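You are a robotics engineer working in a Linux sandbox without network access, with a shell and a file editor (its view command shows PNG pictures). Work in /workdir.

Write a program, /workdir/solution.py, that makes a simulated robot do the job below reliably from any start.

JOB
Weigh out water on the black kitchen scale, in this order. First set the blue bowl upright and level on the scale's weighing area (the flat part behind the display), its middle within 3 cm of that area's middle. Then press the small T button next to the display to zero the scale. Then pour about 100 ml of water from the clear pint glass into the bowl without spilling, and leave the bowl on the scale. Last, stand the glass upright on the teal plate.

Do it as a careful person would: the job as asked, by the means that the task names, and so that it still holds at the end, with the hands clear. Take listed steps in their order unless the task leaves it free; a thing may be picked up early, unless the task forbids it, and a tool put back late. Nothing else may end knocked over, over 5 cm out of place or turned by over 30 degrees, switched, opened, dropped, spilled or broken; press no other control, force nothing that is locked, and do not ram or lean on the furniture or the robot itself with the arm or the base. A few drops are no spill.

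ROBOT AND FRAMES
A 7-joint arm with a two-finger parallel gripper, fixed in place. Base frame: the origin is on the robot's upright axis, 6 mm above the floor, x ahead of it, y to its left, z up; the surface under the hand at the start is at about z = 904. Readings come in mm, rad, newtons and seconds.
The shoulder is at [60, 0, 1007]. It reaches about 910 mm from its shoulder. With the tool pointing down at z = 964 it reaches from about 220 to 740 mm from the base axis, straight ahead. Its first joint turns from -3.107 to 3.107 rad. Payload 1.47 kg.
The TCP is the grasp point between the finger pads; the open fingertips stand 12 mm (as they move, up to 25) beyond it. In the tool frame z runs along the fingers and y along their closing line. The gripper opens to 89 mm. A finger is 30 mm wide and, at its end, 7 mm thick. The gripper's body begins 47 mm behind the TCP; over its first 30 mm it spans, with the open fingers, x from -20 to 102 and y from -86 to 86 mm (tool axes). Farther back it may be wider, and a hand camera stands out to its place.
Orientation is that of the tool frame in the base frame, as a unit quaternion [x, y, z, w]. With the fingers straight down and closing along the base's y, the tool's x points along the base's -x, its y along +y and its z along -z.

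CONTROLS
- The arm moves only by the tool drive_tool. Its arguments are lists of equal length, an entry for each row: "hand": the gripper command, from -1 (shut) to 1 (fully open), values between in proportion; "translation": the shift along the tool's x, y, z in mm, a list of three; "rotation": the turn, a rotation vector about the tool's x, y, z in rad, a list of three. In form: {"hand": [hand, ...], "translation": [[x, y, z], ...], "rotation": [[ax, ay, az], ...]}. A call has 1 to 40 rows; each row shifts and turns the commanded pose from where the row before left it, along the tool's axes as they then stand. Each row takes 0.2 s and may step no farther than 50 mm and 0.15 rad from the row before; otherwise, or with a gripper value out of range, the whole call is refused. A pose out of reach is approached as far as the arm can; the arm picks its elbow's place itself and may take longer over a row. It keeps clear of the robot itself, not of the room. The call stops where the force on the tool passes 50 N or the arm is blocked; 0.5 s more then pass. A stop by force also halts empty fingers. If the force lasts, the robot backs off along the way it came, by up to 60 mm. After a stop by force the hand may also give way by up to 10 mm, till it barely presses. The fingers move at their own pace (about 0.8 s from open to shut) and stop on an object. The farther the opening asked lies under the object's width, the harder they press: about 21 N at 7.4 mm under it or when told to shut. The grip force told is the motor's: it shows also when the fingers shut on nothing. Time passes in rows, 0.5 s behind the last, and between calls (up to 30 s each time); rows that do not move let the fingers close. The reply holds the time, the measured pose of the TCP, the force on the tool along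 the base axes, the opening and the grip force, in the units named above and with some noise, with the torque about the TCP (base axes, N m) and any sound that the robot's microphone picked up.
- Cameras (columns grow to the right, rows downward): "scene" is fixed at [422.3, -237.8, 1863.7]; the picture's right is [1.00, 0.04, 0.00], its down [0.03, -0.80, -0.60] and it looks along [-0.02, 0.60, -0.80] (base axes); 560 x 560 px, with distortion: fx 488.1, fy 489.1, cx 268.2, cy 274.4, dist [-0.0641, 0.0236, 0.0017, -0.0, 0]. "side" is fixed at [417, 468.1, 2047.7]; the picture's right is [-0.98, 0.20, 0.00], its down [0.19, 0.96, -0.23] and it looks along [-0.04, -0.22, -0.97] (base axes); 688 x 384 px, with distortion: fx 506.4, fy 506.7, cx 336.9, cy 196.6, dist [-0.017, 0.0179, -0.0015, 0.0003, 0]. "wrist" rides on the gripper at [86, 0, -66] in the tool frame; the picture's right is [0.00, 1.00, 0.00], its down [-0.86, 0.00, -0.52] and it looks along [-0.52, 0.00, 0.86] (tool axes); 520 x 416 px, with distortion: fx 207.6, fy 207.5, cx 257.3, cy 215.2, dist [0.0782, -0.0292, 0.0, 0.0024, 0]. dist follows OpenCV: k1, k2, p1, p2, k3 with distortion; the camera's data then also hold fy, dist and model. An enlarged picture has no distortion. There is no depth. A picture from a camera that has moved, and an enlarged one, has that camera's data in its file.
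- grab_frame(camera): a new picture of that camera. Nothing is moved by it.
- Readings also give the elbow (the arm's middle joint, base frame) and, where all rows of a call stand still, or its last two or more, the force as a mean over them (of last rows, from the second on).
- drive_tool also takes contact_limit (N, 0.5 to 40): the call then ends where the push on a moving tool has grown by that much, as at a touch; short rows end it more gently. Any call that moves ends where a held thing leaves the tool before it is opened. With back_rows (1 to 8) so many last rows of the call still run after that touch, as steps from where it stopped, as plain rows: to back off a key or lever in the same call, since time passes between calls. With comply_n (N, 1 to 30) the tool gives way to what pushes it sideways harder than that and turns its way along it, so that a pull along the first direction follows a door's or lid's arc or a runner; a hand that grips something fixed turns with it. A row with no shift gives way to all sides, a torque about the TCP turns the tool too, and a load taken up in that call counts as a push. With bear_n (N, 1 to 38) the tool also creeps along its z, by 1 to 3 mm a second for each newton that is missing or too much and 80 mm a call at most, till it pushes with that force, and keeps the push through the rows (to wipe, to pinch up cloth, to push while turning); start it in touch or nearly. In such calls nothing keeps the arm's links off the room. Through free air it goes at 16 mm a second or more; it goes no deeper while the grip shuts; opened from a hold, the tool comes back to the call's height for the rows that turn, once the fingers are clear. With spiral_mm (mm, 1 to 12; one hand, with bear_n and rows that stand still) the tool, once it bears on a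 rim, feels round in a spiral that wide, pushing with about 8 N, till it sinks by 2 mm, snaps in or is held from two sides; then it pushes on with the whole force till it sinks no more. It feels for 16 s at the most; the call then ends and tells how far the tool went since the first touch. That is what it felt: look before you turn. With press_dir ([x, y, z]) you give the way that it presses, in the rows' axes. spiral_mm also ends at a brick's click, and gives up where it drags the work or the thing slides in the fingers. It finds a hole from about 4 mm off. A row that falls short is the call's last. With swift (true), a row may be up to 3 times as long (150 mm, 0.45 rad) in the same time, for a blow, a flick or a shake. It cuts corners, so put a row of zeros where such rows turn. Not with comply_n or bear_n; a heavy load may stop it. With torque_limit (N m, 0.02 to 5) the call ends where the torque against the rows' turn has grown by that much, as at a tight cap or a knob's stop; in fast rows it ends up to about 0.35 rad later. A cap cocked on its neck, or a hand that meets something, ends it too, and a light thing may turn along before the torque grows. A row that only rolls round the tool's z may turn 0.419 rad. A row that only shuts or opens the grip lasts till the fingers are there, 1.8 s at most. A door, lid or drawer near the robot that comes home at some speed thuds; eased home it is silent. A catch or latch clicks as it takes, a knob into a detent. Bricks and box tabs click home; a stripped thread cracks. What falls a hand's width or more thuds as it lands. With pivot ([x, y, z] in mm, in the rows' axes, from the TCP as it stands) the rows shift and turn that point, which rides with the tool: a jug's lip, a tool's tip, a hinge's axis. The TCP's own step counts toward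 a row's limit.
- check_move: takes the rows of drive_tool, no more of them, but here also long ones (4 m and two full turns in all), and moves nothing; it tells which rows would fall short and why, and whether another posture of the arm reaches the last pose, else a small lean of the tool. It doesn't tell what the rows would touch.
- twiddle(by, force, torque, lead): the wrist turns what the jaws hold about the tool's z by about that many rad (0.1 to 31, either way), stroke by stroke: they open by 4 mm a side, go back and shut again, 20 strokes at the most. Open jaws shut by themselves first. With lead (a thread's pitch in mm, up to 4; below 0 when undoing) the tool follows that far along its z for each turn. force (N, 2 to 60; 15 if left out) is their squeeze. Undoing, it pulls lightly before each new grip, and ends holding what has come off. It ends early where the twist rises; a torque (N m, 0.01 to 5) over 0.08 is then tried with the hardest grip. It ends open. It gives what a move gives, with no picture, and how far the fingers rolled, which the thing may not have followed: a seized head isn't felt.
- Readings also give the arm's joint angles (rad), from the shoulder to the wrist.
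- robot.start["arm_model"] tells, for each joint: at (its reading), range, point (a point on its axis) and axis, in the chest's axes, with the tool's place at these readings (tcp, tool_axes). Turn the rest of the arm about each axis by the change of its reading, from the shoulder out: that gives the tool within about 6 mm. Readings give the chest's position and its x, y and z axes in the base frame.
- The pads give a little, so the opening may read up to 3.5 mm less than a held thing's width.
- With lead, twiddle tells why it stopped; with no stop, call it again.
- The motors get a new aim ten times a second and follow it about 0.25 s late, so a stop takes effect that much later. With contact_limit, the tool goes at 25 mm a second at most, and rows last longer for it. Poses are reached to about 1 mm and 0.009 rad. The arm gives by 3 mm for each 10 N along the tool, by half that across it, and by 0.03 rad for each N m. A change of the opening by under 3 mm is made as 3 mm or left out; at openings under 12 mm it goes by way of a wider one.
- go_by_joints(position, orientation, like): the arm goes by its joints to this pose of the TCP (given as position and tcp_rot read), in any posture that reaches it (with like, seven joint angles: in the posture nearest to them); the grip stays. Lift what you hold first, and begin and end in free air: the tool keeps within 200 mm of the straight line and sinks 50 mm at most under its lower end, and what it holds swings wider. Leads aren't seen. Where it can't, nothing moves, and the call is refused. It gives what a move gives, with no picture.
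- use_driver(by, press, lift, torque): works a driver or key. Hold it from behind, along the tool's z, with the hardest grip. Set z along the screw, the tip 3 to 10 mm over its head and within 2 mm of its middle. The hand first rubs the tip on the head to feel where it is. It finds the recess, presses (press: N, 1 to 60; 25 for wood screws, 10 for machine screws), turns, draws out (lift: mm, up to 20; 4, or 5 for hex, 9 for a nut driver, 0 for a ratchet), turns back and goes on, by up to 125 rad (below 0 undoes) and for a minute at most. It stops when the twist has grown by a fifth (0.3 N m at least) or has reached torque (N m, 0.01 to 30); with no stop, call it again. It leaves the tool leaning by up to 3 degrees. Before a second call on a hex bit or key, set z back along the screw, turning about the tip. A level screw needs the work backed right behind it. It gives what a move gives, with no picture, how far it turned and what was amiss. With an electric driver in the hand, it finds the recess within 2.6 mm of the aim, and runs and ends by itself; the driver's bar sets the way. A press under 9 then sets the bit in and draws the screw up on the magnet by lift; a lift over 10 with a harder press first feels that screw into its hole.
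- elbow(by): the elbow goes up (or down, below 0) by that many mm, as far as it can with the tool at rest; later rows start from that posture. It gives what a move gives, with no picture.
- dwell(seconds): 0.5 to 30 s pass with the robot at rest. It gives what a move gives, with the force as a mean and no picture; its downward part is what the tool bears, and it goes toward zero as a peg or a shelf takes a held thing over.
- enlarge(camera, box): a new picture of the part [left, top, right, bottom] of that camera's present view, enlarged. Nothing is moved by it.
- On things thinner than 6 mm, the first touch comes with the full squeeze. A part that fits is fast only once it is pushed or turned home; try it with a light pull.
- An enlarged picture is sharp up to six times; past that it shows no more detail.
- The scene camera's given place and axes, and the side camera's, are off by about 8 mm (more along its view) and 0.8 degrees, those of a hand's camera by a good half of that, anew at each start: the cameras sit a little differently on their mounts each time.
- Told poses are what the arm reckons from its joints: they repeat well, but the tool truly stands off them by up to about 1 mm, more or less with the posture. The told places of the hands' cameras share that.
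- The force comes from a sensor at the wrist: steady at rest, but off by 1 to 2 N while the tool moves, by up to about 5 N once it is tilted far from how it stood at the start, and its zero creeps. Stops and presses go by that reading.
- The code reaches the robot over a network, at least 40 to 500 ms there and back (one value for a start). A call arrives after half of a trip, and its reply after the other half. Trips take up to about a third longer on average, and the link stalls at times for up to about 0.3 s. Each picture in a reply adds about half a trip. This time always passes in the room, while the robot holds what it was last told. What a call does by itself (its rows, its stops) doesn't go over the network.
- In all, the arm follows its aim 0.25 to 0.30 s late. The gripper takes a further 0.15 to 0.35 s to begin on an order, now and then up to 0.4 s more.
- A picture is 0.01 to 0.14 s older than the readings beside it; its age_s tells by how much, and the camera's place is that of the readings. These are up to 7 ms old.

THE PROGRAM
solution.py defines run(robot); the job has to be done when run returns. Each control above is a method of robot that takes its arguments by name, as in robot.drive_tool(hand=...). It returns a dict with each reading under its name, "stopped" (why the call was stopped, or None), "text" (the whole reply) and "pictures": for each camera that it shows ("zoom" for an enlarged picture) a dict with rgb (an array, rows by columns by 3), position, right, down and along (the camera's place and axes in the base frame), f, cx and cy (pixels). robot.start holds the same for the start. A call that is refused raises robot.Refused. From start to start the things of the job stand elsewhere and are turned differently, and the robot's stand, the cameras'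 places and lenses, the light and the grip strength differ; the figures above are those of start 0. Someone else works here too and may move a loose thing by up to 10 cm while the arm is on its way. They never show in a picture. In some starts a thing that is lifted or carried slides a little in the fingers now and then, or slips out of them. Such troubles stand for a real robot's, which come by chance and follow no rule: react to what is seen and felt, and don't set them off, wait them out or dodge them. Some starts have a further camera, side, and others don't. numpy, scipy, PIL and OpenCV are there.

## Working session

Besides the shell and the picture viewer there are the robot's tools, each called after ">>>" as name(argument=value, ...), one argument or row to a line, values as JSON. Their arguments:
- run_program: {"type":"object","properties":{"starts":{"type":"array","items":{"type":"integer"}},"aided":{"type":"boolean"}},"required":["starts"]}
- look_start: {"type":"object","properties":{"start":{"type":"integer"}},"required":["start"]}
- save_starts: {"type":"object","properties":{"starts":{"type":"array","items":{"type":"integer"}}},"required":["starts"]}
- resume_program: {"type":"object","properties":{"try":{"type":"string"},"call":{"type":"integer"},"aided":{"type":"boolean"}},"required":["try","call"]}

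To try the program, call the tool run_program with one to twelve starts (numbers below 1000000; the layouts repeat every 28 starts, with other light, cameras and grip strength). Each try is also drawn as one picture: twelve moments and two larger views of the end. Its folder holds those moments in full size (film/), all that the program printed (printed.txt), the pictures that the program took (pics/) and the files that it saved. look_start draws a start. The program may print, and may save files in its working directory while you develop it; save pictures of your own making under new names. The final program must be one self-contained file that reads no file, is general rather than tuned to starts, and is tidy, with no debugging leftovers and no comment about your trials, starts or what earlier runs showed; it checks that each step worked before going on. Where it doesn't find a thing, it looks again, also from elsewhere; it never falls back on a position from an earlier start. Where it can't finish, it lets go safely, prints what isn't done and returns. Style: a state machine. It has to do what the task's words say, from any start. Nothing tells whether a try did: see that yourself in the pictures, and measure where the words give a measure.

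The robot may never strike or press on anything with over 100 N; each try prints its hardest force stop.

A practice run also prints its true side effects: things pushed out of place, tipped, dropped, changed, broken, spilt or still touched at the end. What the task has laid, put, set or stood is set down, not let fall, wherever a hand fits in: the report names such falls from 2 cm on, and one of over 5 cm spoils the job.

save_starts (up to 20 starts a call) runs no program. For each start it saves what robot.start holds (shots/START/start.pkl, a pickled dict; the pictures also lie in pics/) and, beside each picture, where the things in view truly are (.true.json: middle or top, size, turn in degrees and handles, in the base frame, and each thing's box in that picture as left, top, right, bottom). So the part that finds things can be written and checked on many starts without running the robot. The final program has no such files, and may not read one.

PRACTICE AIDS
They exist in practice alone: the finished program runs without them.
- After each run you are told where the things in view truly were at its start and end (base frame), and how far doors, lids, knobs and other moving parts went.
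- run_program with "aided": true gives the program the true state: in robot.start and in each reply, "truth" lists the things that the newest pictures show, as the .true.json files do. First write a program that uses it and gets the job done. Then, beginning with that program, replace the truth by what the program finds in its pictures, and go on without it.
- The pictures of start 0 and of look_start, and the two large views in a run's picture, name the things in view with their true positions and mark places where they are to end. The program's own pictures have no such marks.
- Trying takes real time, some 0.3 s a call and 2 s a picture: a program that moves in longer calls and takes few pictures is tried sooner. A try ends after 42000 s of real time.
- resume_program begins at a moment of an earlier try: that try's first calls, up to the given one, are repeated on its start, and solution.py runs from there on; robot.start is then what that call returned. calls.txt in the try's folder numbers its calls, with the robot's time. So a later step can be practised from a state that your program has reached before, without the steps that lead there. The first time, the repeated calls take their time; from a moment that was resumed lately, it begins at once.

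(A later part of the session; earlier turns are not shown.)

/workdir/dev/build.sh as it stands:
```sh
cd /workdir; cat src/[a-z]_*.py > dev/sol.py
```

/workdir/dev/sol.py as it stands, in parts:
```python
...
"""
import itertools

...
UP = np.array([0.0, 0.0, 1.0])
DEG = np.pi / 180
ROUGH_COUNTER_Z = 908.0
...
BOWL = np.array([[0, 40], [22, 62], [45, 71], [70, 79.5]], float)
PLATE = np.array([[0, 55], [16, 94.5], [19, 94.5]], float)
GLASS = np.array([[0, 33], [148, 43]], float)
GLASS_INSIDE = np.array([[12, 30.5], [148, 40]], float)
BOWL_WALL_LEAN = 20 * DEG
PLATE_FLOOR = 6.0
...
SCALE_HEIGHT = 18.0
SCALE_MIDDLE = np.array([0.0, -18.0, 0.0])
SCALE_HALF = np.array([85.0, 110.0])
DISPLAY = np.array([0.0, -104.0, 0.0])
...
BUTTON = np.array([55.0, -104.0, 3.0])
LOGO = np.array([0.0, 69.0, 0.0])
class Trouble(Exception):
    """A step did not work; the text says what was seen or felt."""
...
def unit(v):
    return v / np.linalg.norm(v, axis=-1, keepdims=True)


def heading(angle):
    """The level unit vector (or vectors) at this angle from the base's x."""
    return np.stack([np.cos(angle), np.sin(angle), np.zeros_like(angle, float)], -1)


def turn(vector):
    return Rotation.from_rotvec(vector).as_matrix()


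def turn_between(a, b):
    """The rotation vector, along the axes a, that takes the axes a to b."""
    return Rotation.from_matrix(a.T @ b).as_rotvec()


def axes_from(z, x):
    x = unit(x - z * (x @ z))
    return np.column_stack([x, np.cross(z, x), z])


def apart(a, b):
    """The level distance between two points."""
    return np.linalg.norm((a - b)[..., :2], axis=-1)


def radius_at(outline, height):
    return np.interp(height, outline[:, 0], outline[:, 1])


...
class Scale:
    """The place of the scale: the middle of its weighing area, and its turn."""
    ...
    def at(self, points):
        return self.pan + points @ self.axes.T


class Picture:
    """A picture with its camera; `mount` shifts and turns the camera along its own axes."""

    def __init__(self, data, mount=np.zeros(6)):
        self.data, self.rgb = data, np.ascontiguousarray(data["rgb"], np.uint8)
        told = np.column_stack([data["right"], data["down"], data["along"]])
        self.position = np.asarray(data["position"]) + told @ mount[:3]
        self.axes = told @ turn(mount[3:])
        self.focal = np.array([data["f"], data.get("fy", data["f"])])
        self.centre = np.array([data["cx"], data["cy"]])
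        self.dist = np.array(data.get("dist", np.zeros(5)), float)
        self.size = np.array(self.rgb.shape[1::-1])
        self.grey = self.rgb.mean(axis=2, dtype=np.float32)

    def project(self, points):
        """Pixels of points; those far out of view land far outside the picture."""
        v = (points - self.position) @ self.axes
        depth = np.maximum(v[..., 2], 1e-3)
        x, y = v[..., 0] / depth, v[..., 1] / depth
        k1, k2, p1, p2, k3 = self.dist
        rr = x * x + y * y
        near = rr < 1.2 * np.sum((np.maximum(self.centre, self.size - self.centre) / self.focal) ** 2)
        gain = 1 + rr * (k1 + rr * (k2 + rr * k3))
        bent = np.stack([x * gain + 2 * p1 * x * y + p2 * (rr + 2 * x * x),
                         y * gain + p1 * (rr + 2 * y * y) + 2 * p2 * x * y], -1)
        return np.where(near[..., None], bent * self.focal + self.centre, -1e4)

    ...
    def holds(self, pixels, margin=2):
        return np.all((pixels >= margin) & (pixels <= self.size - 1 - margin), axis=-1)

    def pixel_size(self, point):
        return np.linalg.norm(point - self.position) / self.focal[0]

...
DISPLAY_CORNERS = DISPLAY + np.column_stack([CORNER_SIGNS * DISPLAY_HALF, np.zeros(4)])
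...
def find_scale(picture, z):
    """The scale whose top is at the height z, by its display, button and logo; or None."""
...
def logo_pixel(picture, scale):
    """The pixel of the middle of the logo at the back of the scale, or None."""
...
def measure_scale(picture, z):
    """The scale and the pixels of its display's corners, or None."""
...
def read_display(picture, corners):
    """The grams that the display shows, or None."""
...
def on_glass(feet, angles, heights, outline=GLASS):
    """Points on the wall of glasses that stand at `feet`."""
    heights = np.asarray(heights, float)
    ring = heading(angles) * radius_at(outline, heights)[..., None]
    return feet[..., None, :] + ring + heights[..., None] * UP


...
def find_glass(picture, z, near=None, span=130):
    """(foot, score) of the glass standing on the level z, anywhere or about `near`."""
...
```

```bash
cd /workdir/src; cat > f_arm.py <<'E'
# ---------------------------------------------------------------- the arm

ROW_TIME = 0.2
FULL_OPENING = 89.0
SHUT_TIP = 25.0                 # from the TCP to the shut fingertips
FROM_ABOVE = np.array([0.0, 0.0, 0.0, 1.6, 0.0, 1.3, -1.2])      # joint angles, facing straight ahead
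FROM_THE_SIDE = np.array([-0.4, 0.2, 0.0, 2.0, 1.9, 1.2, -2.0])


class Linkage:
    """The arm's kinematics, from the model that the robot tells."""

    def __init__(self, start):
        model, chest = start["arm_model"], np.array(start["chest position"])
        self.zero, self.limits = np.array(model["at"]), np.array(model["range"]) + [0.12, -0.12]
        self.limits[3] = 0.55, 2.85     # the elbow neither stretched nor folded up
        self.points, self.directions = np.array(model["point"]) + chest, unit(np.array(model["axis"]))
        self.tcp, self.tool = np.array(model["tcp"]) + chest, np.array(model["tool_axes"]).T
        self.shoulder = self.points[0]

    def bearing(self, point):
        return np.arctan2(*(point - self.shoulder)[1::-1])

    def chain(self, angles):
        """The tool's pose, and a point and the direction of each joint's axis."""
        axes, shift, points, directions = np.eye(3), np.zeros(3), [], []
        steps = turn(self.directions * (angles - self.zero)[:, None])
        for point, direction, step in zip(self.points, self.directions, steps):
            points.append(axes @ point + shift)
            directions.append(axes @ direction)
            shift, axes = shift + axes @ (point - step @ point), axes @ step
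        return (axes @ self.tcp + shift, axes @ self.tool), np.array(points), np.array(directions)

    def solve(self, pose, posture):
        """Joint angles for a pose, elbow up and near this posture; None if out of reach."""
        angles = posture + np.eye(7)[0] * self.bearing(pose[0])
        ease = np.array([1, 1, 0.05, 1, 1, 1, 1])
        for _ in range(40):
            (position, axes), points, directions = self.chain(angles)
            miss = np.concatenate([(pose[0] - position) / 300, axes @ turn_between(axes, pose[1])])
            if np.linalg.norm(miss) < 2e-3:
                return angles
            slopes = np.vstack([np.cross(directions, position - points).T / 300, directions.T]) * ease
            step = ease * (slopes.T @ np.linalg.solve(slopes @ slopes.T + 1e-3 * np.eye(6), miss))
            angles = np.clip(angles + step * min(1, 0.4 / np.abs(step).max()), *self.limits.T)
        return None

    def balls(self, angles):
        """Balls (x, y, z, radius) that cover the wrist and the forearm."""
        (position, axes), points, directions = self.chain(angles)
        elbow, wrist = points[3], points[5]
        middles = [wrist + side * directions[5] for side in (-45, 0, 45)]
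        middles += [(wrist + position - 200 * axes[:, 2]) / 2]
        forearm = np.linspace(wrist, elbow, 6)[1:]
        return np.vstack([np.column_stack([middles, [52] * 4]), np.column_stack([forearm, [70] * 5])])


def hand_balls(pose, opening):
    """Balls (x, y, z, radius) that cover the fingers, the gripper and its camera."""
    tip, half = SHUT_TIP - 13 * (opening / FULL_OPENING) ** 2, opening / 2
    balls = [(86, 0, -70, 24), (60, 0, -100, 18), (0, 0, -160, 42), (0, 0, -200, 45), (0, 0, -245, 47)]
    for side in (-1, 1):
        balls += [(x, side * (half + 5), tip - back, 7) for x in (-8, 8) for back in (7, 20, 33, 46)]
        balls += [(0, side * (half + 18), tip - 58, 16), (0, side * (half + 29), tip - 78, 16)]
        balls += [(x, side * 32, -74, 22) for x in (-15, 15)]
        balls += [(0, side * 16, z, 39) for z in (-95, -125)]
    balls = np.array(balls, float)
    return np.column_stack([pose[0] + balls[:, :3] @ pose[1].T, balls[:, 3]])


def gap_to_round(balls, foot, outline):
    """The least room between any of the balls and a round thing."""
    heights = np.linspace(0, outline[-1, 0], 15)
    aside = np.maximum(apart(balls[:, :3], foot)[:, None] - radius_at(outline, heights), 0)
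    return np.min(np.hypot(aside, balls[:, 2:3] - foot[2] - heights) - balls[:, 3:])


def gap_to_scale(balls, scale):
    local = (balls[:, :3] - scale.at(SCALE_MIDDLE)) @ scale.axes
    outside = np.maximum(np.column_stack([np.abs(local[:, :2]) - SCALE_HALF, local[:, 2]]), 0)
    return np.min(np.linalg.norm(outside, axis=1) - balls[:, 3])


def shifted(pose, by):
    return pose[0] + by, pose[1]


def backed(pose, by):
    return shifted(pose, -by * pose[1][:, 2])


def between(a, b, shares):
    twist = turn_between(a[1], b[1])
    return [(a[0] + s * (b[0] - a[0]), a[1] @ turn(s * twist)) for s in shares]


class Arm:
    """Moves in base-frame poses, and keeps the newest readings."""

    def __init__(self, robot):
        self.robot, self.hand = robot, 1.0
        self.note(robot.start)

    def note(self, reply):
        self.pose = np.array(reply["position"], float), Rotation.from_quat(reply["tcp_rot"]).as_matrix()
        self.angles, self.opening = np.array(reply["joint angles"]), reply["gripper_width"]
        self.force = np.array(reply.get("mean force", reply["wrist_force"]), float)
        return reply["stopped"]

    def rows(self, poses):
        steps = list(zip([self.pose, *poses], poses))
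        return {"hand": [self.hand] * len(steps),
                "translation": [(a[1].T @ (b[0] - a[0])).tolist() for a, b in steps],
                "rotation": [turn_between(a[1], b[1]).tolist() for a, b in steps]}

    def follow(self, poses, touch=None):
        """Goes through the poses, one a row.  With `touch` (N), tells whether a touch ended it."""
        options = {"contact_limit": touch} if touch else {}
        for first in range(0, len(poses), 40):
            stopped = self.note(self.robot.drive_tool(**self.rows(poses[first:first + 40]), **options))
            if stopped and touch and "as much as was asked" in stopped:
                return True
            if stopped:
                raise Trouble(stopped)
        position, axes = poses[-1]
        if np.linalg.norm(self.pose[0] - position) > 12 or np.linalg.norm(turn_between(self.pose[1], axes)) > 0.06:
            raise Trouble("the hand fell short of its aim")
        return False

    def line(self, pose, speed, rate):
        """Poses along a straight line that start and end softly (speed in mm/s, rate in rad/s)."""
        seconds = max(np.linalg.norm(pose[0] - self.pose[0]) / speed,
                      np.linalg.norm(turn_between(self.pose[1], pose[1])) / rate)
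        pace = np.concatenate([[0.3, 0.7], np.ones(max(0, int(np.ceil(seconds / ROW_TIME)) - 2)), [0.7, 0.3]])
        return between(self.pose, pose, np.cumsum(pace) / pace.sum())

    def move(self, pose, speed=200.0, rate=0.65, touch=None):
        return self.follow(self.line(pose, speed, rate), touch)

    def swing(self, pose, angles):
        """Goes by the joints, in free air."""
        stopped = self.note(self.robot.go_by_joints(
            position=pose[0].tolist(), orientation=Rotation.from_matrix(pose[1]).as_quat().tolist(),
            like=angles.tolist()))
        if stopped:
            raise Trouble(stopped)

    def set_opening(self, opening, wait=True):
        self.hand = float(np.clip(2 * opening / FULL_OPENING - 1, -1, 1))
        if wait:
            self.follow([self.pose] * 3)

    def rest(self, seconds):
        self.note(self.robot.dwell(seconds=seconds))


E
cat > e_water.py <<'E'
# ---------------------------------------------------------------- the water

def water_under(tilt, level=None):
    """The ml in the glass: upright and filled to `level`, or tilted and full to its lip."""
    heights = np.arange(GLASS_INSIDE[0, 0] + 0.125, GLASS_INSIDE[1, 0], 0.25)
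    radii = radius_at(GLASS_INSIDE, heights)
    if level is not None:
        return np.sum(np.pi * radii[heights < level] ** 2) * 0.25 / 1000
    top, lip = GLASS_INSIDE[1]
    dry = np.clip((lip - (top - heights) / np.tan(tilt)) / radii, -1, 1)
    return np.sum(radii ** 2 * (np.arccos(dry) - dry * np.sqrt(1 - dry ** 2))) * 0.25 / 1000


def tilt_that_keeps(volume):
    volume = np.clip(volume, water_under(88 * DEG) + 1, water_under(10 * DEG) - 1)
    return brentq(lambda tilt: water_under(tilt) - volume, 10 * DEG, 88 * DEG)


E
cat > g_eyes.py <<'E'
# ---------------------------------------------------------------- the cameras

MOUNT_DOUBT = {"wrist": np.array([4.0] * 3 + [0.5 * DEG] * 3), "fixed": np.array([8.0, 8.0, 15.0] + [0.8 * DEG] * 3)}


def scale_marks(picture, z):
    """Points on the scale's top and their pixels, with the scale itself; or None."""
    found = measure_scale(picture, z) if picture else None
    if not found:
        return None
    scale, pixels = found
    logo = logo_pixel(picture, scale)
    if logo is None:
        return scale, DISPLAY_CORNERS, pixels
    return scale, np.vstack([DISPLAY_CORNERS, LOGO]), np.vstack([pixels, logo])


def mark_misses(view, mount, scale):
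    """By how many mm the marks of a view (picture, points, pixels) miss those of the scale."""
    picture, points, pixels = view
    picture = picture.remounted(mount)
    return ((picture.project(scale.at(points)) - pixels) * picture.pixel_size(scale.pan)).ravel()


class Eyes:
    """Takes pictures, and corrects them for how each camera truly sits on its mount."""

    def __init__(self, robot):
        self.robot = robot
        self.first = dict(robot.start["pictures"])
        self.fixed = [name for name in self.first if name != "wrist"]
        self.mounts = {}

    def take(self, camera):
        data = self.robot.grab_frame(camera=camera)["pictures"][camera]
        return Picture(data, self.mounts.get(camera))

    def close_up(self, camera, points, margin, whole=None):
        """An enlarged picture of these points and `margin` mm around; None if out of view."""
        if whole is None:
            whole = self.take(camera) if camera == "wrist" else Picture(self.first[camera], self.mounts.get(camera))
        pixels = whole.project(points)
        if not whole.holds(pixels).all():
            return None
        margin /= whole.pixel_size(points[0])
        box = np.clip([pixels.min(axis=0) - margin, pixels.max(axis=0) + margin], 0, whole.size)
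        data = self.robot.enlarge(camera=camera, box=box.round().astype(int).ravel().tolist())["pictures"]["zoom"]
        return Picture(data, self.mounts.get(camera))

    def fit_wrist(self, views, scale):
        """Finds the wrist camera's mount and the scale's place from views of its marks."""
        def misses(x):
            seen = [mark_misses(view, x[:6], Scale(x[6:9], x[9])) for view in views]
            return np.concatenate([*seen, 0.3 * x[:6] / MOUNT_DOUBT["wrist"]])
        fit = least_squares(misses, [*np.zeros(6), *scale.pan, scale.yaw], x_scale="jac")
        if np.abs(fit.fun).max() > 3:
            raise Trouble("the views of the scale do not agree")
        self.mounts["wrist"] = fit.x[:6]
        return Scale(fit.x[6:9], fit.x[9])

    def fit_fixed(self, camera, view, scale):
        """Finds a fixed camera's mount from its view of the scale, whose place is known."""
        fit = least_squares(lambda x: np.concatenate([mark_misses(view, x, scale), 0.3 * x / MOUNT_DOUBT["fixed"]]),
                            np.zeros(6), x_scale="jac")
        if np.abs(fit.fun).max() < 1.5:
            self.mounts[camera] = fit.x


E
python3 - <<'E'
s=open('a_head.py').read()
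s=s.replace('''    def __init__(self, data, mount=np.zeros(6)):
        self.data, self.rgb = data, np.ascontiguousarray(data["rgb"], np.uint8)
        told = np.column_stack([data["right"], data["down"], data["along"]])
        self.position = np.asarray(data["position"]) + told @ mount[:3]
        self.axes = told @ turn(mount[3:])
''','''    def __init__(self, data, mount=None):
        self.rgb = np.ascontiguousarray(data["rgb"], np.uint8)
        self.told = np.asarray(data["position"]), np.column_stack([data["right"], data["down"], data["along"]])
        self.position, self.axes = self.told if mount is None else self.on_mount(mount)
''')
s=s.replace('''    def project(self, points):
''','''    def on_mount(self, mount):
        position, axes = self.told
        return position + axes @ mount[:3], axes @ turn(mount[3:])

    def remounted(self, mount):
        other = copy.copy(self)
        other.position, other.axes = self.on_mount(mount)
        return other

    def project(self, points):
''').replace("import itertools","import copy\nimport itertools")
open('a_head.py','w').write(s)
E
cat > h_job.py <<'E'
# ---------------------------------------------------------------- the job

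WANTED = 100.0
FREE_AIR = 250.0                # over the counter, the TCP is clear of everything
GRIP_HEIGHT = 70.0              # of the TCP over the glass's foot
BOWL_OPENING = 36.0
ENOUGH_ROOM = 25.0
OUTLINES = {"bowl": BOWL, "glass": GLASS, "plate": PLATE}


def leaning(bearing, lean, camera_side):
    """Tool axes that point down, and by `lean` toward `bearing`; the camera toward `camera_side`."""
    upright = axes_from(-UP, heading(camera_side))
    return turn(heading(bearing - np.pi / 2) * lean) @ upright


def level(bearing):
    """Tool axes that point level toward `bearing`, the camera on top."""
    return axes_from(heading(bearing), UP)


def bowl_grip(foot, bearing):
    """The pose that pinches the bowl's wall, on the side that faces away from `bearing`."""
    axes = leaning(bearing, BOWL_WALL_LEAN, bearing + np.pi / 2)
    top, radius = BOWL[-1]
    return foot + UP * top - heading(bearing) * (radius - 2) + 18 * axes[:, 2], axes


class Job:
    """The state machine: each state is a method that returns the next state."""

    def __init__(self, robot):
        self.robot, self.arm, self.eyes = robot, Arm(robot), Eyes(robot)
        self.linkage = Linkage(robot.start)
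        self.counter, self.scale = ROUGH_COUNTER_Z, None
        self.feet = {}
        self.posture = None
        self.held = None

    # ---- planning

    def room(self, balls, ignore=()):
        """The least room between the balls and the things on the counter."""
        gaps = [gap_to_round(balls, foot, OUTLINES[name]) for name, foot in self.feet.items()
                if name not in ignore and name != self.held]
        if self.scale and "scale" not in ignore:
            gaps.append(gap_to_scale(balls, self.scale))
        return min(gaps, default=np.inf)

    def choose(self, options, posture, opening, ignore=(), least=3.0):
        """Of options (cost, poses), the poses within reach that leave most room at least cost."""
        rooms = [min(self.room(hand_balls(pose, opening), ignore) for pose in poses) for _, poses in options]
        merits = [min(room, ENOUGH_ROOM) - cost for room, (cost, _) in zip(rooms, options)]
        best, best_merit = None, -np.inf
        for index in np.argsort(merits)[::-1]:
            (cost, poses), room = options[index], min(rooms[index], ENOUGH_ROOM)
            if merits[index] <= best_merit:
                break
            for pose in poses:
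                angles = self.linkage.solve(pose, posture) if room >= least else None
                room = -np.inf if angles is None else min(room, self.room(self.linkage.balls(angles)))
            if room >= least and room - cost > best_merit:
                best, best_merit = poses, room - cost
        if best is None:
            raise Trouble("there is no clear way to reach there")
        return best

    def in_free_air(self, pose, posture):
        """A pose in free air over this one, and its joint angles."""
        raised = shifted(pose, UP * max(0.0, self.counter + FREE_AIR - pose[0][2]))
        for inward in (0, 40, 80, 120, -40):
            over = shifted(raised, -inward * heading(self.linkage.bearing(pose[0])))
            angles = self.linkage.solve(over, posture)
            if angles is not None:
                return over, angles
        return raised, None

    def rise(self):
        if self.arm.pose[0][2] < self.counter + FREE_AIR - 15:
            self.arm.move(self.in_free_air(self.arm.pose, FROM_ABOVE if self.posture is None else self.posture)[0])

    def travel_over(self, pose, posture):
        """Takes the empty hand through free air to over a pose."""
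        over, angles = self.in_free_air(pose, posture)
        if angles is None:
            raise Trouble("the place is out of reach")
        self.rise()
        self.arm.swing(over, angles)
        self.posture = posture

    def face(self, point, distance, lean, aside=0.0, camera_side=90 * DEG):
        """Points the empty hand at a point from free air."""
        bearing = self.linkage.bearing(point)
        options = [(abs(more) + abs(turned) / 2 + farther / 10,
                    [backed((point, leaning(bearing + aside + turned * DEG, lean + more * DEG,
                                            bearing + camera_side + turned * DEG)), distance + farther)])
                   for more in (0, -10, 10, -20, 20, 30) for turned in (0, 30, -30, 60, -60)
                   for farther in (0, 40, 90)]
        options = [o for o in options if o[1][0][0][2] > self.counter + FREE_AIR - 15]
        self.travel_over(self.choose(options, FROM_ABOVE, FULL_OPENING)[0], FROM_ABOVE)

    # ---- looking

    def spot(self, name, picture, z=None):
        """Notes where a thing stands in this picture; tells whether it was seen."""
        z = self.counter if z is None else z
        if name == "glass":
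            foot, score = find_glass(picture, z, self.feet.get(name))
            seen = score > 0.33
        else:
            foot, share = (find_bowl if name == "bowl" else find_plate)(picture, z)
            seen = share > 0.4
        if seen:
            self.feet[name] = foot
        return seen

    def reading(self, camera):
        """The grams on the display as this camera sees it, or None."""
        picture = self.eyes.close_up(camera, self.scale.at(np.vstack([DISPLAY_CORNERS, BUTTON])), 45)
        found = measure_scale(picture, self.scale.pan[2]) if picture else None
        if found and camera == "wrist":
            self.scale = found[0]
        return read_display(picture, found[1]) if found else None

    # ---- states

    def survey(self):
        for camera in [*self.eyes.fixed, "wrist"]:
            picture = Picture(self.eyes.first[camera])
            self.scale = find_scale(picture, self.counter + SCALE_HEIGHT) or self.scale
            for name in OUTLINES:
                self.spot(name, picture)
        return self.calibrate

    def calibrate(self):
        views, fixed_views = [], {}
        for aside, lean, camera_side in ((0, 25, 0), (-90, 25, 50), (0, 10, 100), (90, 25, 150)):
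            self.face(self.scale.at(DISPLAY / 2), 250, lean * DEG, aside * DEG, camera_side * DEG)
            whole = self.eyes.take("wrist")
            self.scale = find_scale(whole, self.scale.pan[2]) or self.scale
            points = self.scale.at(np.vstack([DISPLAY_CORNERS, BUTTON, LOGO]))
            picture = self.eyes.close_up("wrist", points, 35, whole)
            marks = scale_marks(picture, self.scale.pan[2])
            if marks:
                views.append((picture, *marks[1:]))
            for camera in self.eyes.fixed:
                if camera not in fixed_views:
                    picture = self.eyes.close_up(camera, points, 55)
                    marks = scale_marks(picture, self.scale.pan[2])
                    if marks:
                        fixed_views[camera] = (picture, *marks[1:])
        if len(views) < 3:
            raise Trouble("the scale's display is not seen clearly")
        self.scale = self.eyes.fit_wrist(views, self.scale)
        self.counter = self.scale.pan[2] - SCALE_HEIGHT
        for camera, view in fixed_views.items():
            self.eyes.fit_fixed(camera, view, self.scale)
        return self.pick_bowl

    def pick_bowl(self):
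        self.face(self.feet["bowl"] + UP * 60, 210, 15 * DEG)
        self.spot("bowl", self.eyes.take("wrist"))
        for _ in range(4):
            foot = self.feet["bowl"]
            grips = [(abs(a) / 8, bowl_grip(foot, self.linkage.bearing(foot) + a * DEG)) for a in range(-60, 61, 15)]
            hover, _, grip = self.choose([(cost, [backed(g, 100), backed(g, 50), g]) for cost, g in grips],
                                         FROM_ABOVE, BOWL_OPENING, ignore=["bowl"])
            self.arm.set_opening(BOWL_OPENING, wait=False)
            self.arm.move(hover)
            self.spot("bowl", self.eyes.take("wrist"))
            if apart(self.feet["bowl"], foot) < 4:
                break
        if self.arm.move(grip, touch=8):
            raise Trouble("the fingers met something on the way to the bowl's rim")
        self.arm.set_opening(0)
        if not 2 < self.arm.opening < 16:
            raise Trouble("the fingers did not shut on the bowl's wall")
        self.held = "bowl"
        self.eyes.take("wrist")
        return self.place_bowl

    def place_bowl(self):
        lifted = shifted(self.arm.pose, UP * (SCALE_HEIGHT + 20))
        self.arm.move(lifted, speed=40)
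        self.eyes.take("wrist")
        grips = [(abs(a) / 8, bowl_grip(self.scale.pan, self.linkage.bearing(self.scale.pan) + a * DEG))
                 for a in range(-75, 61, 15)]
        _, over, down, _, away = self.choose(
            [(cost, [*between(lifted, shifted(g, UP * 20), [0.5, 1]), g, backed(g, 50), backed(g, 100)]) for cost, g in grips],
            FROM_ABOVE, BOWL_OPENING)
        self.arm.move(over, speed=80, rate=0.4)
        self.eyes.take("wrist")
        if not self.arm.move(shifted(down, -8 * UP), speed=10, touch=3):
            raise Trouble("the bowl did not come to rest on the scale")
        self.arm.set_opening(BOWL_OPENING)
        self.held = None
        self.arm.move(away, speed=100)
        return self.tare

    def tare(self):
        self.face(self.scale.at(DISPLAY / 2), 240, 15 * DEG)
        picture = self.eyes.take("wrist")
        self.spot("bowl", picture, self.scale.pan[2])
        self.spot("glass", picture)
        print("bowl weighs", self.reading("wrist"))
        button = self.scale.at(BUTTON)
        bearing, options = self.linkage.bearing(button), []
        leans = [(0, 0), *itertools.product((8, 16, 24), range(0, 360, 30))]
        for (lean, toward), camera_side in itertools.product(leans, range(-60, 151, 15)):
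            axes = leaning(bearing + toward * DEG, lean * DEG, bearing + camera_side * DEG)
            lowest = np.append(-np.tanh(axes[2, :2] / 0.08) * [11, 3], SHUT_TIP)
            press = button - axes @ lowest, axes
            options.append((lean / 4 + 25 * abs(axes[2, 0]) + abs(camera_side - 90) / 40,
                            [backed(press, b) for b in (150, 90, 45, 12, 0)]))
        hover, _, _, near, press = self.choose(options, FROM_ABOVE, 0, ignore=["scale"])
        self.travel_over(hover, FROM_ABOVE)
        self.arm.set_opening(0)
        self.arm.move(hover)
        self.eyes.take("wrist")
        self.arm.move(near, speed=100)
        self.arm.move(shifted(press, -8 * UP), speed=8, touch=6)
        self.arm.move(hover, speed=100)
        self.face(self.scale.at(DISPLAY / 2), 240, 15 * DEG)
        print("tared", self.reading("wrist"))
        self.arm.set_opening(FULL_OPENING)
        return self.pick_glass

    def pick_glass(self):
        self.face(self.feet["glass"] + UP * 70, 240, 40 * DEG, 30 * DEG, 120 * DEG)
        self.spot("glass", self.eyes.take("wrist"))
        for _ in range(4):
            foot = self.feet["glass"]
            grips = [(abs(a - 50) / 10, (foot + UP * GRIP_HEIGHT, level(self.linkage.bearing(foot) + a * DEG)))
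                     for a in range(15, 126, 5)]
            ready, _, grip = self.choose([(cost, [backed(g, 110), backed(g, 55), backed(g, 1)]) for cost, g in grips],
                                         FROM_THE_SIDE, FULL_OPENING, ignore=["glass"])
            self.travel_over(ready, FROM_THE_SIDE)
            self.spot("glass", self.eyes.take("wrist"))
            if apart(self.feet["glass"], foot) > 10:
                continue
            self.arm.move(ready)
            whole = self.eyes.take("wrist")
            self.eyes.close_up("wrist", on_glass(foot, np.arange(8.), [0, 148] * 4), 15, whole)
            self.spot("glass", whole)
            if apart(self.feet["glass"], foot) < 10:
                break
        self.arm.rest(1)
        self.arm.move(backed(grip, 60), speed=60)
        self.eyes.take("wrist")
        self.arm.move(grip, speed=40)
        self.arm.set_opening(0)
        self.held = "glass"
        self.eyes.take("wrist")
        self.arm.move(shifted(grip, UP * 15), speed=30)
        self.arm.rest(1)
        self.arm.move(shifted(grip, UP * 115), speed=80)
        self.eyes.take("wrist")
        return self.pour

    def pour(self):
        axes = level(self.linkage.bearing(self.scale.pan) + 50 * DEG)
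        self.arm.move((self.scale.pan - axes[:, 1] * 60 + UP * 167, axes), speed=100, rate=0.4)
        self.eyes.take("wrist")
        self.arm.move((self.scale.pan - axes[:, 1] * 80 + UP * 140, axes @ turn([0, 0, 0.6])), speed=100, rate=0.4)
        self.eyes.take("wrist")
        self.arm.rest(5)
        self.arm.move((self.scale.pan - axes[:, 1] * 60 + UP * 167, axes), speed=100, rate=0.4)
        for camera in self.eyes.fixed:
            self.spot("plate", self.eyes.take(camera))
        return self.place_glass

    def place_glass(self):
        foot = self.feet["plate"] + UP * PLATE_FLOOR
        grips = [(abs(a - 30) / 10, (foot + UP * GRIP_HEIGHT, level(self.linkage.bearing(foot) + a * DEG)))
                 for a in range(10, 100, 5)]
        over, down, away = self.choose([(cost, [shifted(g, UP * 109), g, backed(g, 100)]) for cost, g in grips],
                                       FROM_THE_SIDE, FULL_OPENING, ignore=["plate"])
        self.arm.move(over, speed=100, rate=0.4)
        self.eyes.take("wrist")
        for camera in self.eyes.fixed:
            self.spot("plate", self.eyes.take(camera))
        if apart(self.feet["plate"], foot) > 15:
            return self.place_glass
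        self.arm.move(shifted(down, UP * 20), speed=80)
        self.arm.move(shifted(down, -UP * 8), speed=10, touch=3)
        self.arm.set_opening(FULL_OPENING)
        self.held = None
        self.arm.move(away, speed=60)
        self.eyes.take("wrist")
        self.rise()
        return None

    def run(self):
        state = self.survey
        while state:
            state = state()


def run(robot):
    Job(robot).run()
E
cat > ../dev/harness.py <<'E'


# ================= development harness
import pickle as _pk, sys as _sys, time as _time
class _Proxy:
    def __init__(s,r):
        s._r=r; s.start=r.start; s.Refused=r.Refused; s.log=[]; s.T={}; s.t0=_time.time(); s.last={}
        s.out=open('log.txt','w'); s._add('start',{},r.start,'')
    def _add(s,name,kw,d,where):
        for t in d.get('truth') or []: s.T[t['name']]=t
        rec={k:v for k,v in d.items() if k not in('pictures','truth')}
        rec['pictures']={c:{**p,'rgb':cv2.imencode('.png',np.ascontiguousarray(p['rgb']))[1]} for c,p in d.get('pictures',{}).items()}
        s.log.append(dict(name=name,kw=kw,d=rec,where=where,T=dict(s.T),fresh=[t['name'] for t in d.get('truth') or []],mounts=dict(s.job.eyes.mounts) if 'job' in s.__dict__ else {}))
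        line='%3d %4.0fs %-12s %-30s'%(len(s.log)-1,_time.time()-s.t0,name+':'+kw.get('camera',''),where)
        if 'position' in d: line+=' t=%.1f p=%s w=%s/%s F=%s q=%s'%(d['time_s'],np.round(d['position']).astype(int).tolist(),d['gripper_width'],d['grasp_force'],d.get('mean force',d['wrist_force']),np.round(d['joint angles'],1).tolist())
        if d.get('heard'): line+=' HEARD %s'%d['heard']
        if d.get('stopped'): line+=' STOP '+d['stopped'][:110]
        for n,t in s.T.items():
            if 'centre' in t and 'button' not in n:
                v=(*t['centre'],t.get('tilt',0))
                if n in s.last and np.abs(np.subtract(v,s.last[n])).max()>1.5: line+=' [%s %s tilt %s]'%(n.split()[-1],[int(x) for x in t['centre']],t.get('tilt'))
                if n not in s.last or np.abs(np.subtract(v,s.last[n])).max()>1.5: s.last[n]=v
        s.say(line)
    def say(s,line): s.out.write(line+'\n'); s.out.flush()
    def __getattr__(s,name):
        def call(**kw):
            f=_sys._getframe(1); w=[]
            while f:
                if isinstance(f.f_locals.get('self'),Job) and f.f_code.co_name!='run': w.append(f.f_code.co_name)
                f=f.f_back
            if 'HOOK' in globals(): HOOK(s,name,kw,w[::-1])
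            try: d=getattr(s._r,name)(**kw)
            except s.Refused as e: s.say('REFUSED %s %s'%(name,e)); raise
            s._add(name,kw,d,'>'.join(w[::-1])); return d
        return call
_NAMES={'bowl':'prep bowl','glass':'pint glass','plate':'side plate'}
_print=print
def run(robot):
    global print
    P=_Proxy(robot)
    def print(*a):
        P.say('    # '+' '.join(map(str,a)))
        if not str(a[0]).startswith('.'): _print(*a)
    job=P.job=(DevJob if 'DevJob' in globals() else Job)(P)
    try: job.run()
    finally:
        _pk.dump(P.log,open('log.pkl','wb')); _print('real %.0f s'%(_time.time()-P.t0))
E
cat > ../dev/job_truth.py <<'E'
class DevJob(Job):
    def spot(self,name,picture,z=None):
        old=self.feet.get(name); seen=Job.spot(self,name,picture,z); t=self.robot.T[_NAMES[name]]
        true=np.array([*t['centre'][:2],t['foot_top_z'][0]])
        print('.spot',name,seen,seen and np.round(self.feet[name]-true,1)); self.feet[name]=true; return True
    def calibrate(self):
        n=Job.calibrate(self); t=self.robot.T['kitchen scale pan']
        print('calib',np.round(self.scale.pan-t['top'],1),round(self.scale.yaw/DEG-t['yaw'],1),list(self.eyes.mounts)); return n
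E
cat > ../dev/mk.sh <<'E'
cd /workdir; sh dev/build.sh; cat dev/sol.py dev/harness.py "$@" > solution.py; python3 -c "import ast;ast.parse(open('solution.py').read())"
E
sh ../dev/mk.sh dev/job_truth.py
```

```text
(no output)
```

>>> run_program(
  starts=[6,5],
  aided=true,
)

```text
start 6: the program crashed; ended at 84 s after 48 calls; force stops 0; side effects: none; picture: runs/010_start6/film.png
truly, at the start (base frame, mm): prep bowl middle [544.0, 359.0, 945.0], turned -66.0 degrees; kitchen scale pan top [658.0, 120.0, 927.0], turned -92.0 degrees; kitchen scale tare button middle [552.0, 69.0, 928.0], slid to -0.0 (shut 0.0, open 2.0); pint glass middle [510.0, -33.0, 983.0], turned 25.0 degrees; side plate middle [890.0, -152.0, 919.0], turned 52.0 degrees
truly, at the end (base frame, mm): prep bowl middle [660.0, 121.0, 963.0], turned -92.0 degrees; kitchen scale pan top [658.0, 120.0, 927.0], turned -92.0 degrees; kitchen scale tare button middle [552.0, 69.0, 928.0], slid to -0.0 (shut 0.0, open 2.0); pint glass middle [510.0, -33.0, 983.0], turned 25.0 degrees; side plate middle [890.0, -152.0, 919.0], turned 52.0 degrees; kitchen scale middle [640.0, 121.0, 918.0], turned -92.0 degrees
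truly, parts that move: kitchen scale tare button slides from 0 (shut) to 2 (open) mm: -0 at the start, -0 to 1.5 on the way, -0 at the end; soap dispenser pump slides from 0 (shut) to 13 (open) mm: -0 at the start, -0 to -0 on the way, -0 at the end
calib [1.1 0.2 1.9] 361.1 ['wrist', 'scene', 'side']
bowl weighs 352
tared 0
real 213 s
Traceback (most recent call last):
  File "solution.py", line 1038, in run
    try: job.run()
         ~~~~~~~^^
  File "solution.py", line 989, in run
    state = state()
  File "solution.py", line 922, in pick_glass
    self.face(self.feet["glass"] + UP * 70, 240, 40 * DEG, 30 * DEG, 120 * DEG)
    ~~~~~~~~~^^^^^^^^^^^^^^^^^^^^^^^^^^^^^^^^^^^^^^^^^^^^^^^^^^^^^^^^^^^^^^^^^^
  File "solution.py", line 793, in face
    self.travel_over(self.choose(options, FROM_ABOVE, FULL_OPENING)[0], FROM_ABOVE)
    ~~~~~~~~~~~~~~~~^^^^^^^^^^^^^^^^^^^^^^^^^^^^^^^^^^^^^^^^^^^^^^^^^^^^^^^^^^^^^^^
  File "solution.py", line 781, in travel_over
    self.arm.swing(over, angles)
    ~~~~~~~~~~~~~~^^^^^^^^^^^^^^
  File "solution.py", line 611, in swing
    stopped = self.note(self.robot.go_by_joints(
                        ~~~~~~~~~~~~~~~~~~~~~~~^
  File "solution.py", line 1025, in call
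    try: d=getattr(s._r,name)(**kw)
           ~~~~~~~~~~~~~~~~~~^^^^^^
Refused: it found no way there; nothing moved

start 5: the program ran to its end; ended at 139 s after 80 calls; force stops 0; side effects: none; picture: runs/010_start5/film.png
truly, at the start (base frame, mm): prep bowl middle [804.0, -14.0, 952.0], turned -139.0 degrees; kitchen scale pan top [664.0, -211.0, 934.0], turned -135.0 degrees; kitchen scale tare button middle [552.0, -178.0, 935.0], slid to -0.0 (shut 0.0, open 2.0); pint glass middle [444.0, -513.0, 990.0], turned 134.0 degrees; side plate middle [647.0, -627.0, 926.0], turned -160.0 degrees
truly, at the end (base frame, mm): prep bowl middle [669.0, -209.0, 970.0], turned -153.0 degrees; kitchen scale pan top [664.0, -211.0, 934.0], turned -135.0 degrees; kitchen scale tare button middle [552.0, -178.0, 935.0], slid to -0.0 (shut 0.0, open 2.0); pint glass middle [648.0, -627.0, 996.0], turned 121.0 degrees; side plate middle [647.0, -627.0, 926.0], turned -160.0 degrees
truly, parts that move: kitchen scale tare button slides from 0 (shut) to 2 (open) mm: -0 at the start, -0 to 0.9 on the way, -0 at the end; soap dispenser pump slides from 0 (shut) to 13 (open) mm: -0 at the start, -0 to -0 on the way, -0 at the end
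calib [ 1.4 -0.4 -0.3] 360.5 ['wrist', 'scene', 'side']
bowl weighs 352
tared 0
real 368 s
```

```bash
df -h /workdir | tail -1; du -sh /workdir/runs
```

```text
/dev/vda        252G  1.7G   80G   3% /
200M	/workdir/runs
```

```bash
cd /workdir && ls && ls runs && wc -l src/*.py && cat src/a_head.py
```

```text
dev
pics
runs
shots
solution.py
src
start0
003_start0
004_start8
005_start8
006_start6
007_start6
008_start19
009_start19
010_start5
010_start6
  163 src/a_head.py
   97 src/b_scale.py
   47 src/b_zread.py
   67 src/c_round.py
   77 src/d_glass.py
   18 src/e_water.py
  156 src/f_arm.py
   68 src/g_eyes.py
  300 src/h_job.py
  993 total
"""Weigh out water: bowl onto the scale, tare, pour 100 ml, glass onto the plate.

Lengths are in mm, angles in rad, masses in g.  A pose is a pair (position, axes)
in the base frame; the place of a round thing is the middle of its foot.
"""
import copy
import itertools

import cv2
import numpy as np
from scipy import ndimage
from scipy.optimize import brentq, least_squares, minimize
from scipy.spatial.transform import Rotation

UP = np.array([0.0, 0.0, 1.0])
DEG = np.pi / 180
ROUGH_COUNTER_Z = 908.0

# Outlines of the round things: (height over the foot, radius).
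BOWL = np.array([[0, 40], [22, 62], [45, 71], [70, 79.5]], float)
PLATE = np.array([[0, 55], [16, 94.5], [19, 94.5]], float)
GLASS = np.array([[0, 33], [148, 43]], float)
GLASS_INSIDE = np.array([[12, 30.5], [148, 40]], float)
BOWL_WALL_LEAN = 20 * DEG
PLATE_FLOOR = 6.0

# The scale's top, from the middle of the weighing area: x to the right, y to the back.
SCALE_HEIGHT = 18.0
SCALE_MIDDLE = np.array([0.0, -18.0, 0.0])
SCALE_HALF = np.array([85.0, 110.0])
DISPLAY = np.array([0.0, -104.0, 0.0])
DISPLAY_HALF = np.array([30.0, 12.0])
BUTTON = np.array([55.0, -104.0, 3.0])
LOGO = np.array([0.0, 69.0, 0.0])


class Trouble(Exception):
    """A step did not work; the text says what was seen or felt."""


# ---------------------------------------------------------------- geometry

def unit(v):
    return v / np.linalg.norm(v, axis=-1, keepdims=True)


def heading(angle):
    """The level unit vector (or vectors) at this angle from the base's x."""
    return np.stack([np.cos(angle), np.sin(angle), np.zeros_like(angle, float)], -1)


def turn(vector):
    return Rotation.from_rotvec(vector).as_matrix()


def turn_between(a, b):
    """The rotation vector, along the axes a, that takes the axes a to b."""
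    return Rotation.from_matrix(a.T @ b).as_rotvec()


def axes_from(z, x):
    x = unit(x - z * (x @ z))
    return np.column_stack([x, np.cross(z, x), z])


def apart(a, b):
    """The level distance between two points."""
    return np.linalg.norm((a - b)[..., :2], axis=-1)


def radius_at(outline, height):
    return np.interp(height, outline[:, 0], outline[:, 1])


def grid(xs, ys):
    x, y = np.meshgrid(xs, ys)
    return np.stack([x, y, np.zeros_like(x)], -1).astype(float)


class Scale:
    """The place of the scale: the middle of its weighing area, and its turn."""

    def __init__(self, pan, yaw):
        self.pan, self.yaw, self.axes = np.array(pan, float), yaw, turn(UP * yaw)

    @classmethod
    def from_display(cls, middle, yaw):
        return cls(middle - turn(UP * yaw) @ DISPLAY, yaw)

    def at(self, points):
        return self.pan + points @ self.axes.T


class Picture:
    """A picture with its camera; `mount` shifts and turns the camera along its own axes."""

    def __init__(self, data, mount=None):
        self.rgb = np.ascontiguousarray(data["rgb"], np.uint8)
        self.told = np.asarray(data["position"]), np.column_stack([data["right"], data["down"], data["along"]])
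        self.position, self.axes = self.told if mount is None else self.on_mount(mount)
        self.focal = np.array([data["f"], data.get("fy", data["f"])])
        self.centre = np.array([data["cx"], data["cy"]])
        self.dist = np.array(data.get("dist", np.zeros(5)), float)
        self.size = np.array(self.rgb.shape[1::-1])
        self.grey = self.rgb.mean(axis=2, dtype=np.float32)

    def on_mount(self, mount):
        position, axes = self.told
        return position + axes @ mount[:3], axes @ turn(mount[3:])

    def remounted(self, mount):
        other = copy.copy(self)
        other.position, other.axes = self.on_mount(mount)
        return other

    def project(self, points):
        """Pixels of points; those far out of view land far outside the picture."""
        v = (points - self.position) @ self.axes
        depth = np.maximum(v[..., 2], 1e-3)
        x, y = v[..., 0] / depth, v[..., 1] / depth
        k1, k2, p1, p2, k3 = self.dist
        rr = x * x + y * y
        near = rr < 1.2 * np.sum((np.maximum(self.centre, self.size - self.centre) / self.focal) ** 2)
        gain = 1 + rr * (k1 + rr * (k2 + rr * k3))
        bent = np.stack([x * gain + 2 * p1 * x * y + p2 * (rr + 2 * x * x),
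                         y * gain + p1 * (rr + 2 * y * y) + 2 * p2 * x * y], -1)
        return np.where(near[..., None], bent * self.focal + self.centre, -1e4)

    def rays(self, pixels):
        flat = (np.asarray(pixels, float).reshape(-1, 1, 2) - self.centre) / self.focal
        flat = cv2.undistortPoints(flat, np.eye(3), self.dist).reshape(-1, 2)
        return unit(np.column_stack([flat, np.ones(len(flat))]) @ self.axes.T)

    def on_level(self, pixels, z):
        """Where the rays of these pixels come down to the height z."""
        rays = self.rays(pixels)
        return self.position + rays * (z - self.position[2]) / np.minimum(rays[:, 2:], -1e-3)

    def holds(self, pixels, margin=2):
        return np.all((pixels >= margin) & (pixels <= self.size - 1 - margin), axis=-1)

    def pixel_size(self, point):
        return np.linalg.norm(point - self.position) / self.focal[0]

    def grey_at(self, points):
        return sample(self.grey, self.project(points))


def sample(image, pixels):
    return ndimage.map_coordinates(image, [pixels[..., 1], pixels[..., 0]], order=1, mode="nearest")


def likeness(a, b):
    """Normalised correlation of two arrays."""
    a, b = a - a.mean(), b - b.mean()
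    return float(np.sum(a * b) / (np.linalg.norm(a) * np.linalg.norm(b) + 1e-9))


def within_reach(points):
    distance = np.linalg.norm(points[..., :2], axis=-1)
    return (distance > 200) & (distance < 1080) & (points[..., 0] > -250)
```

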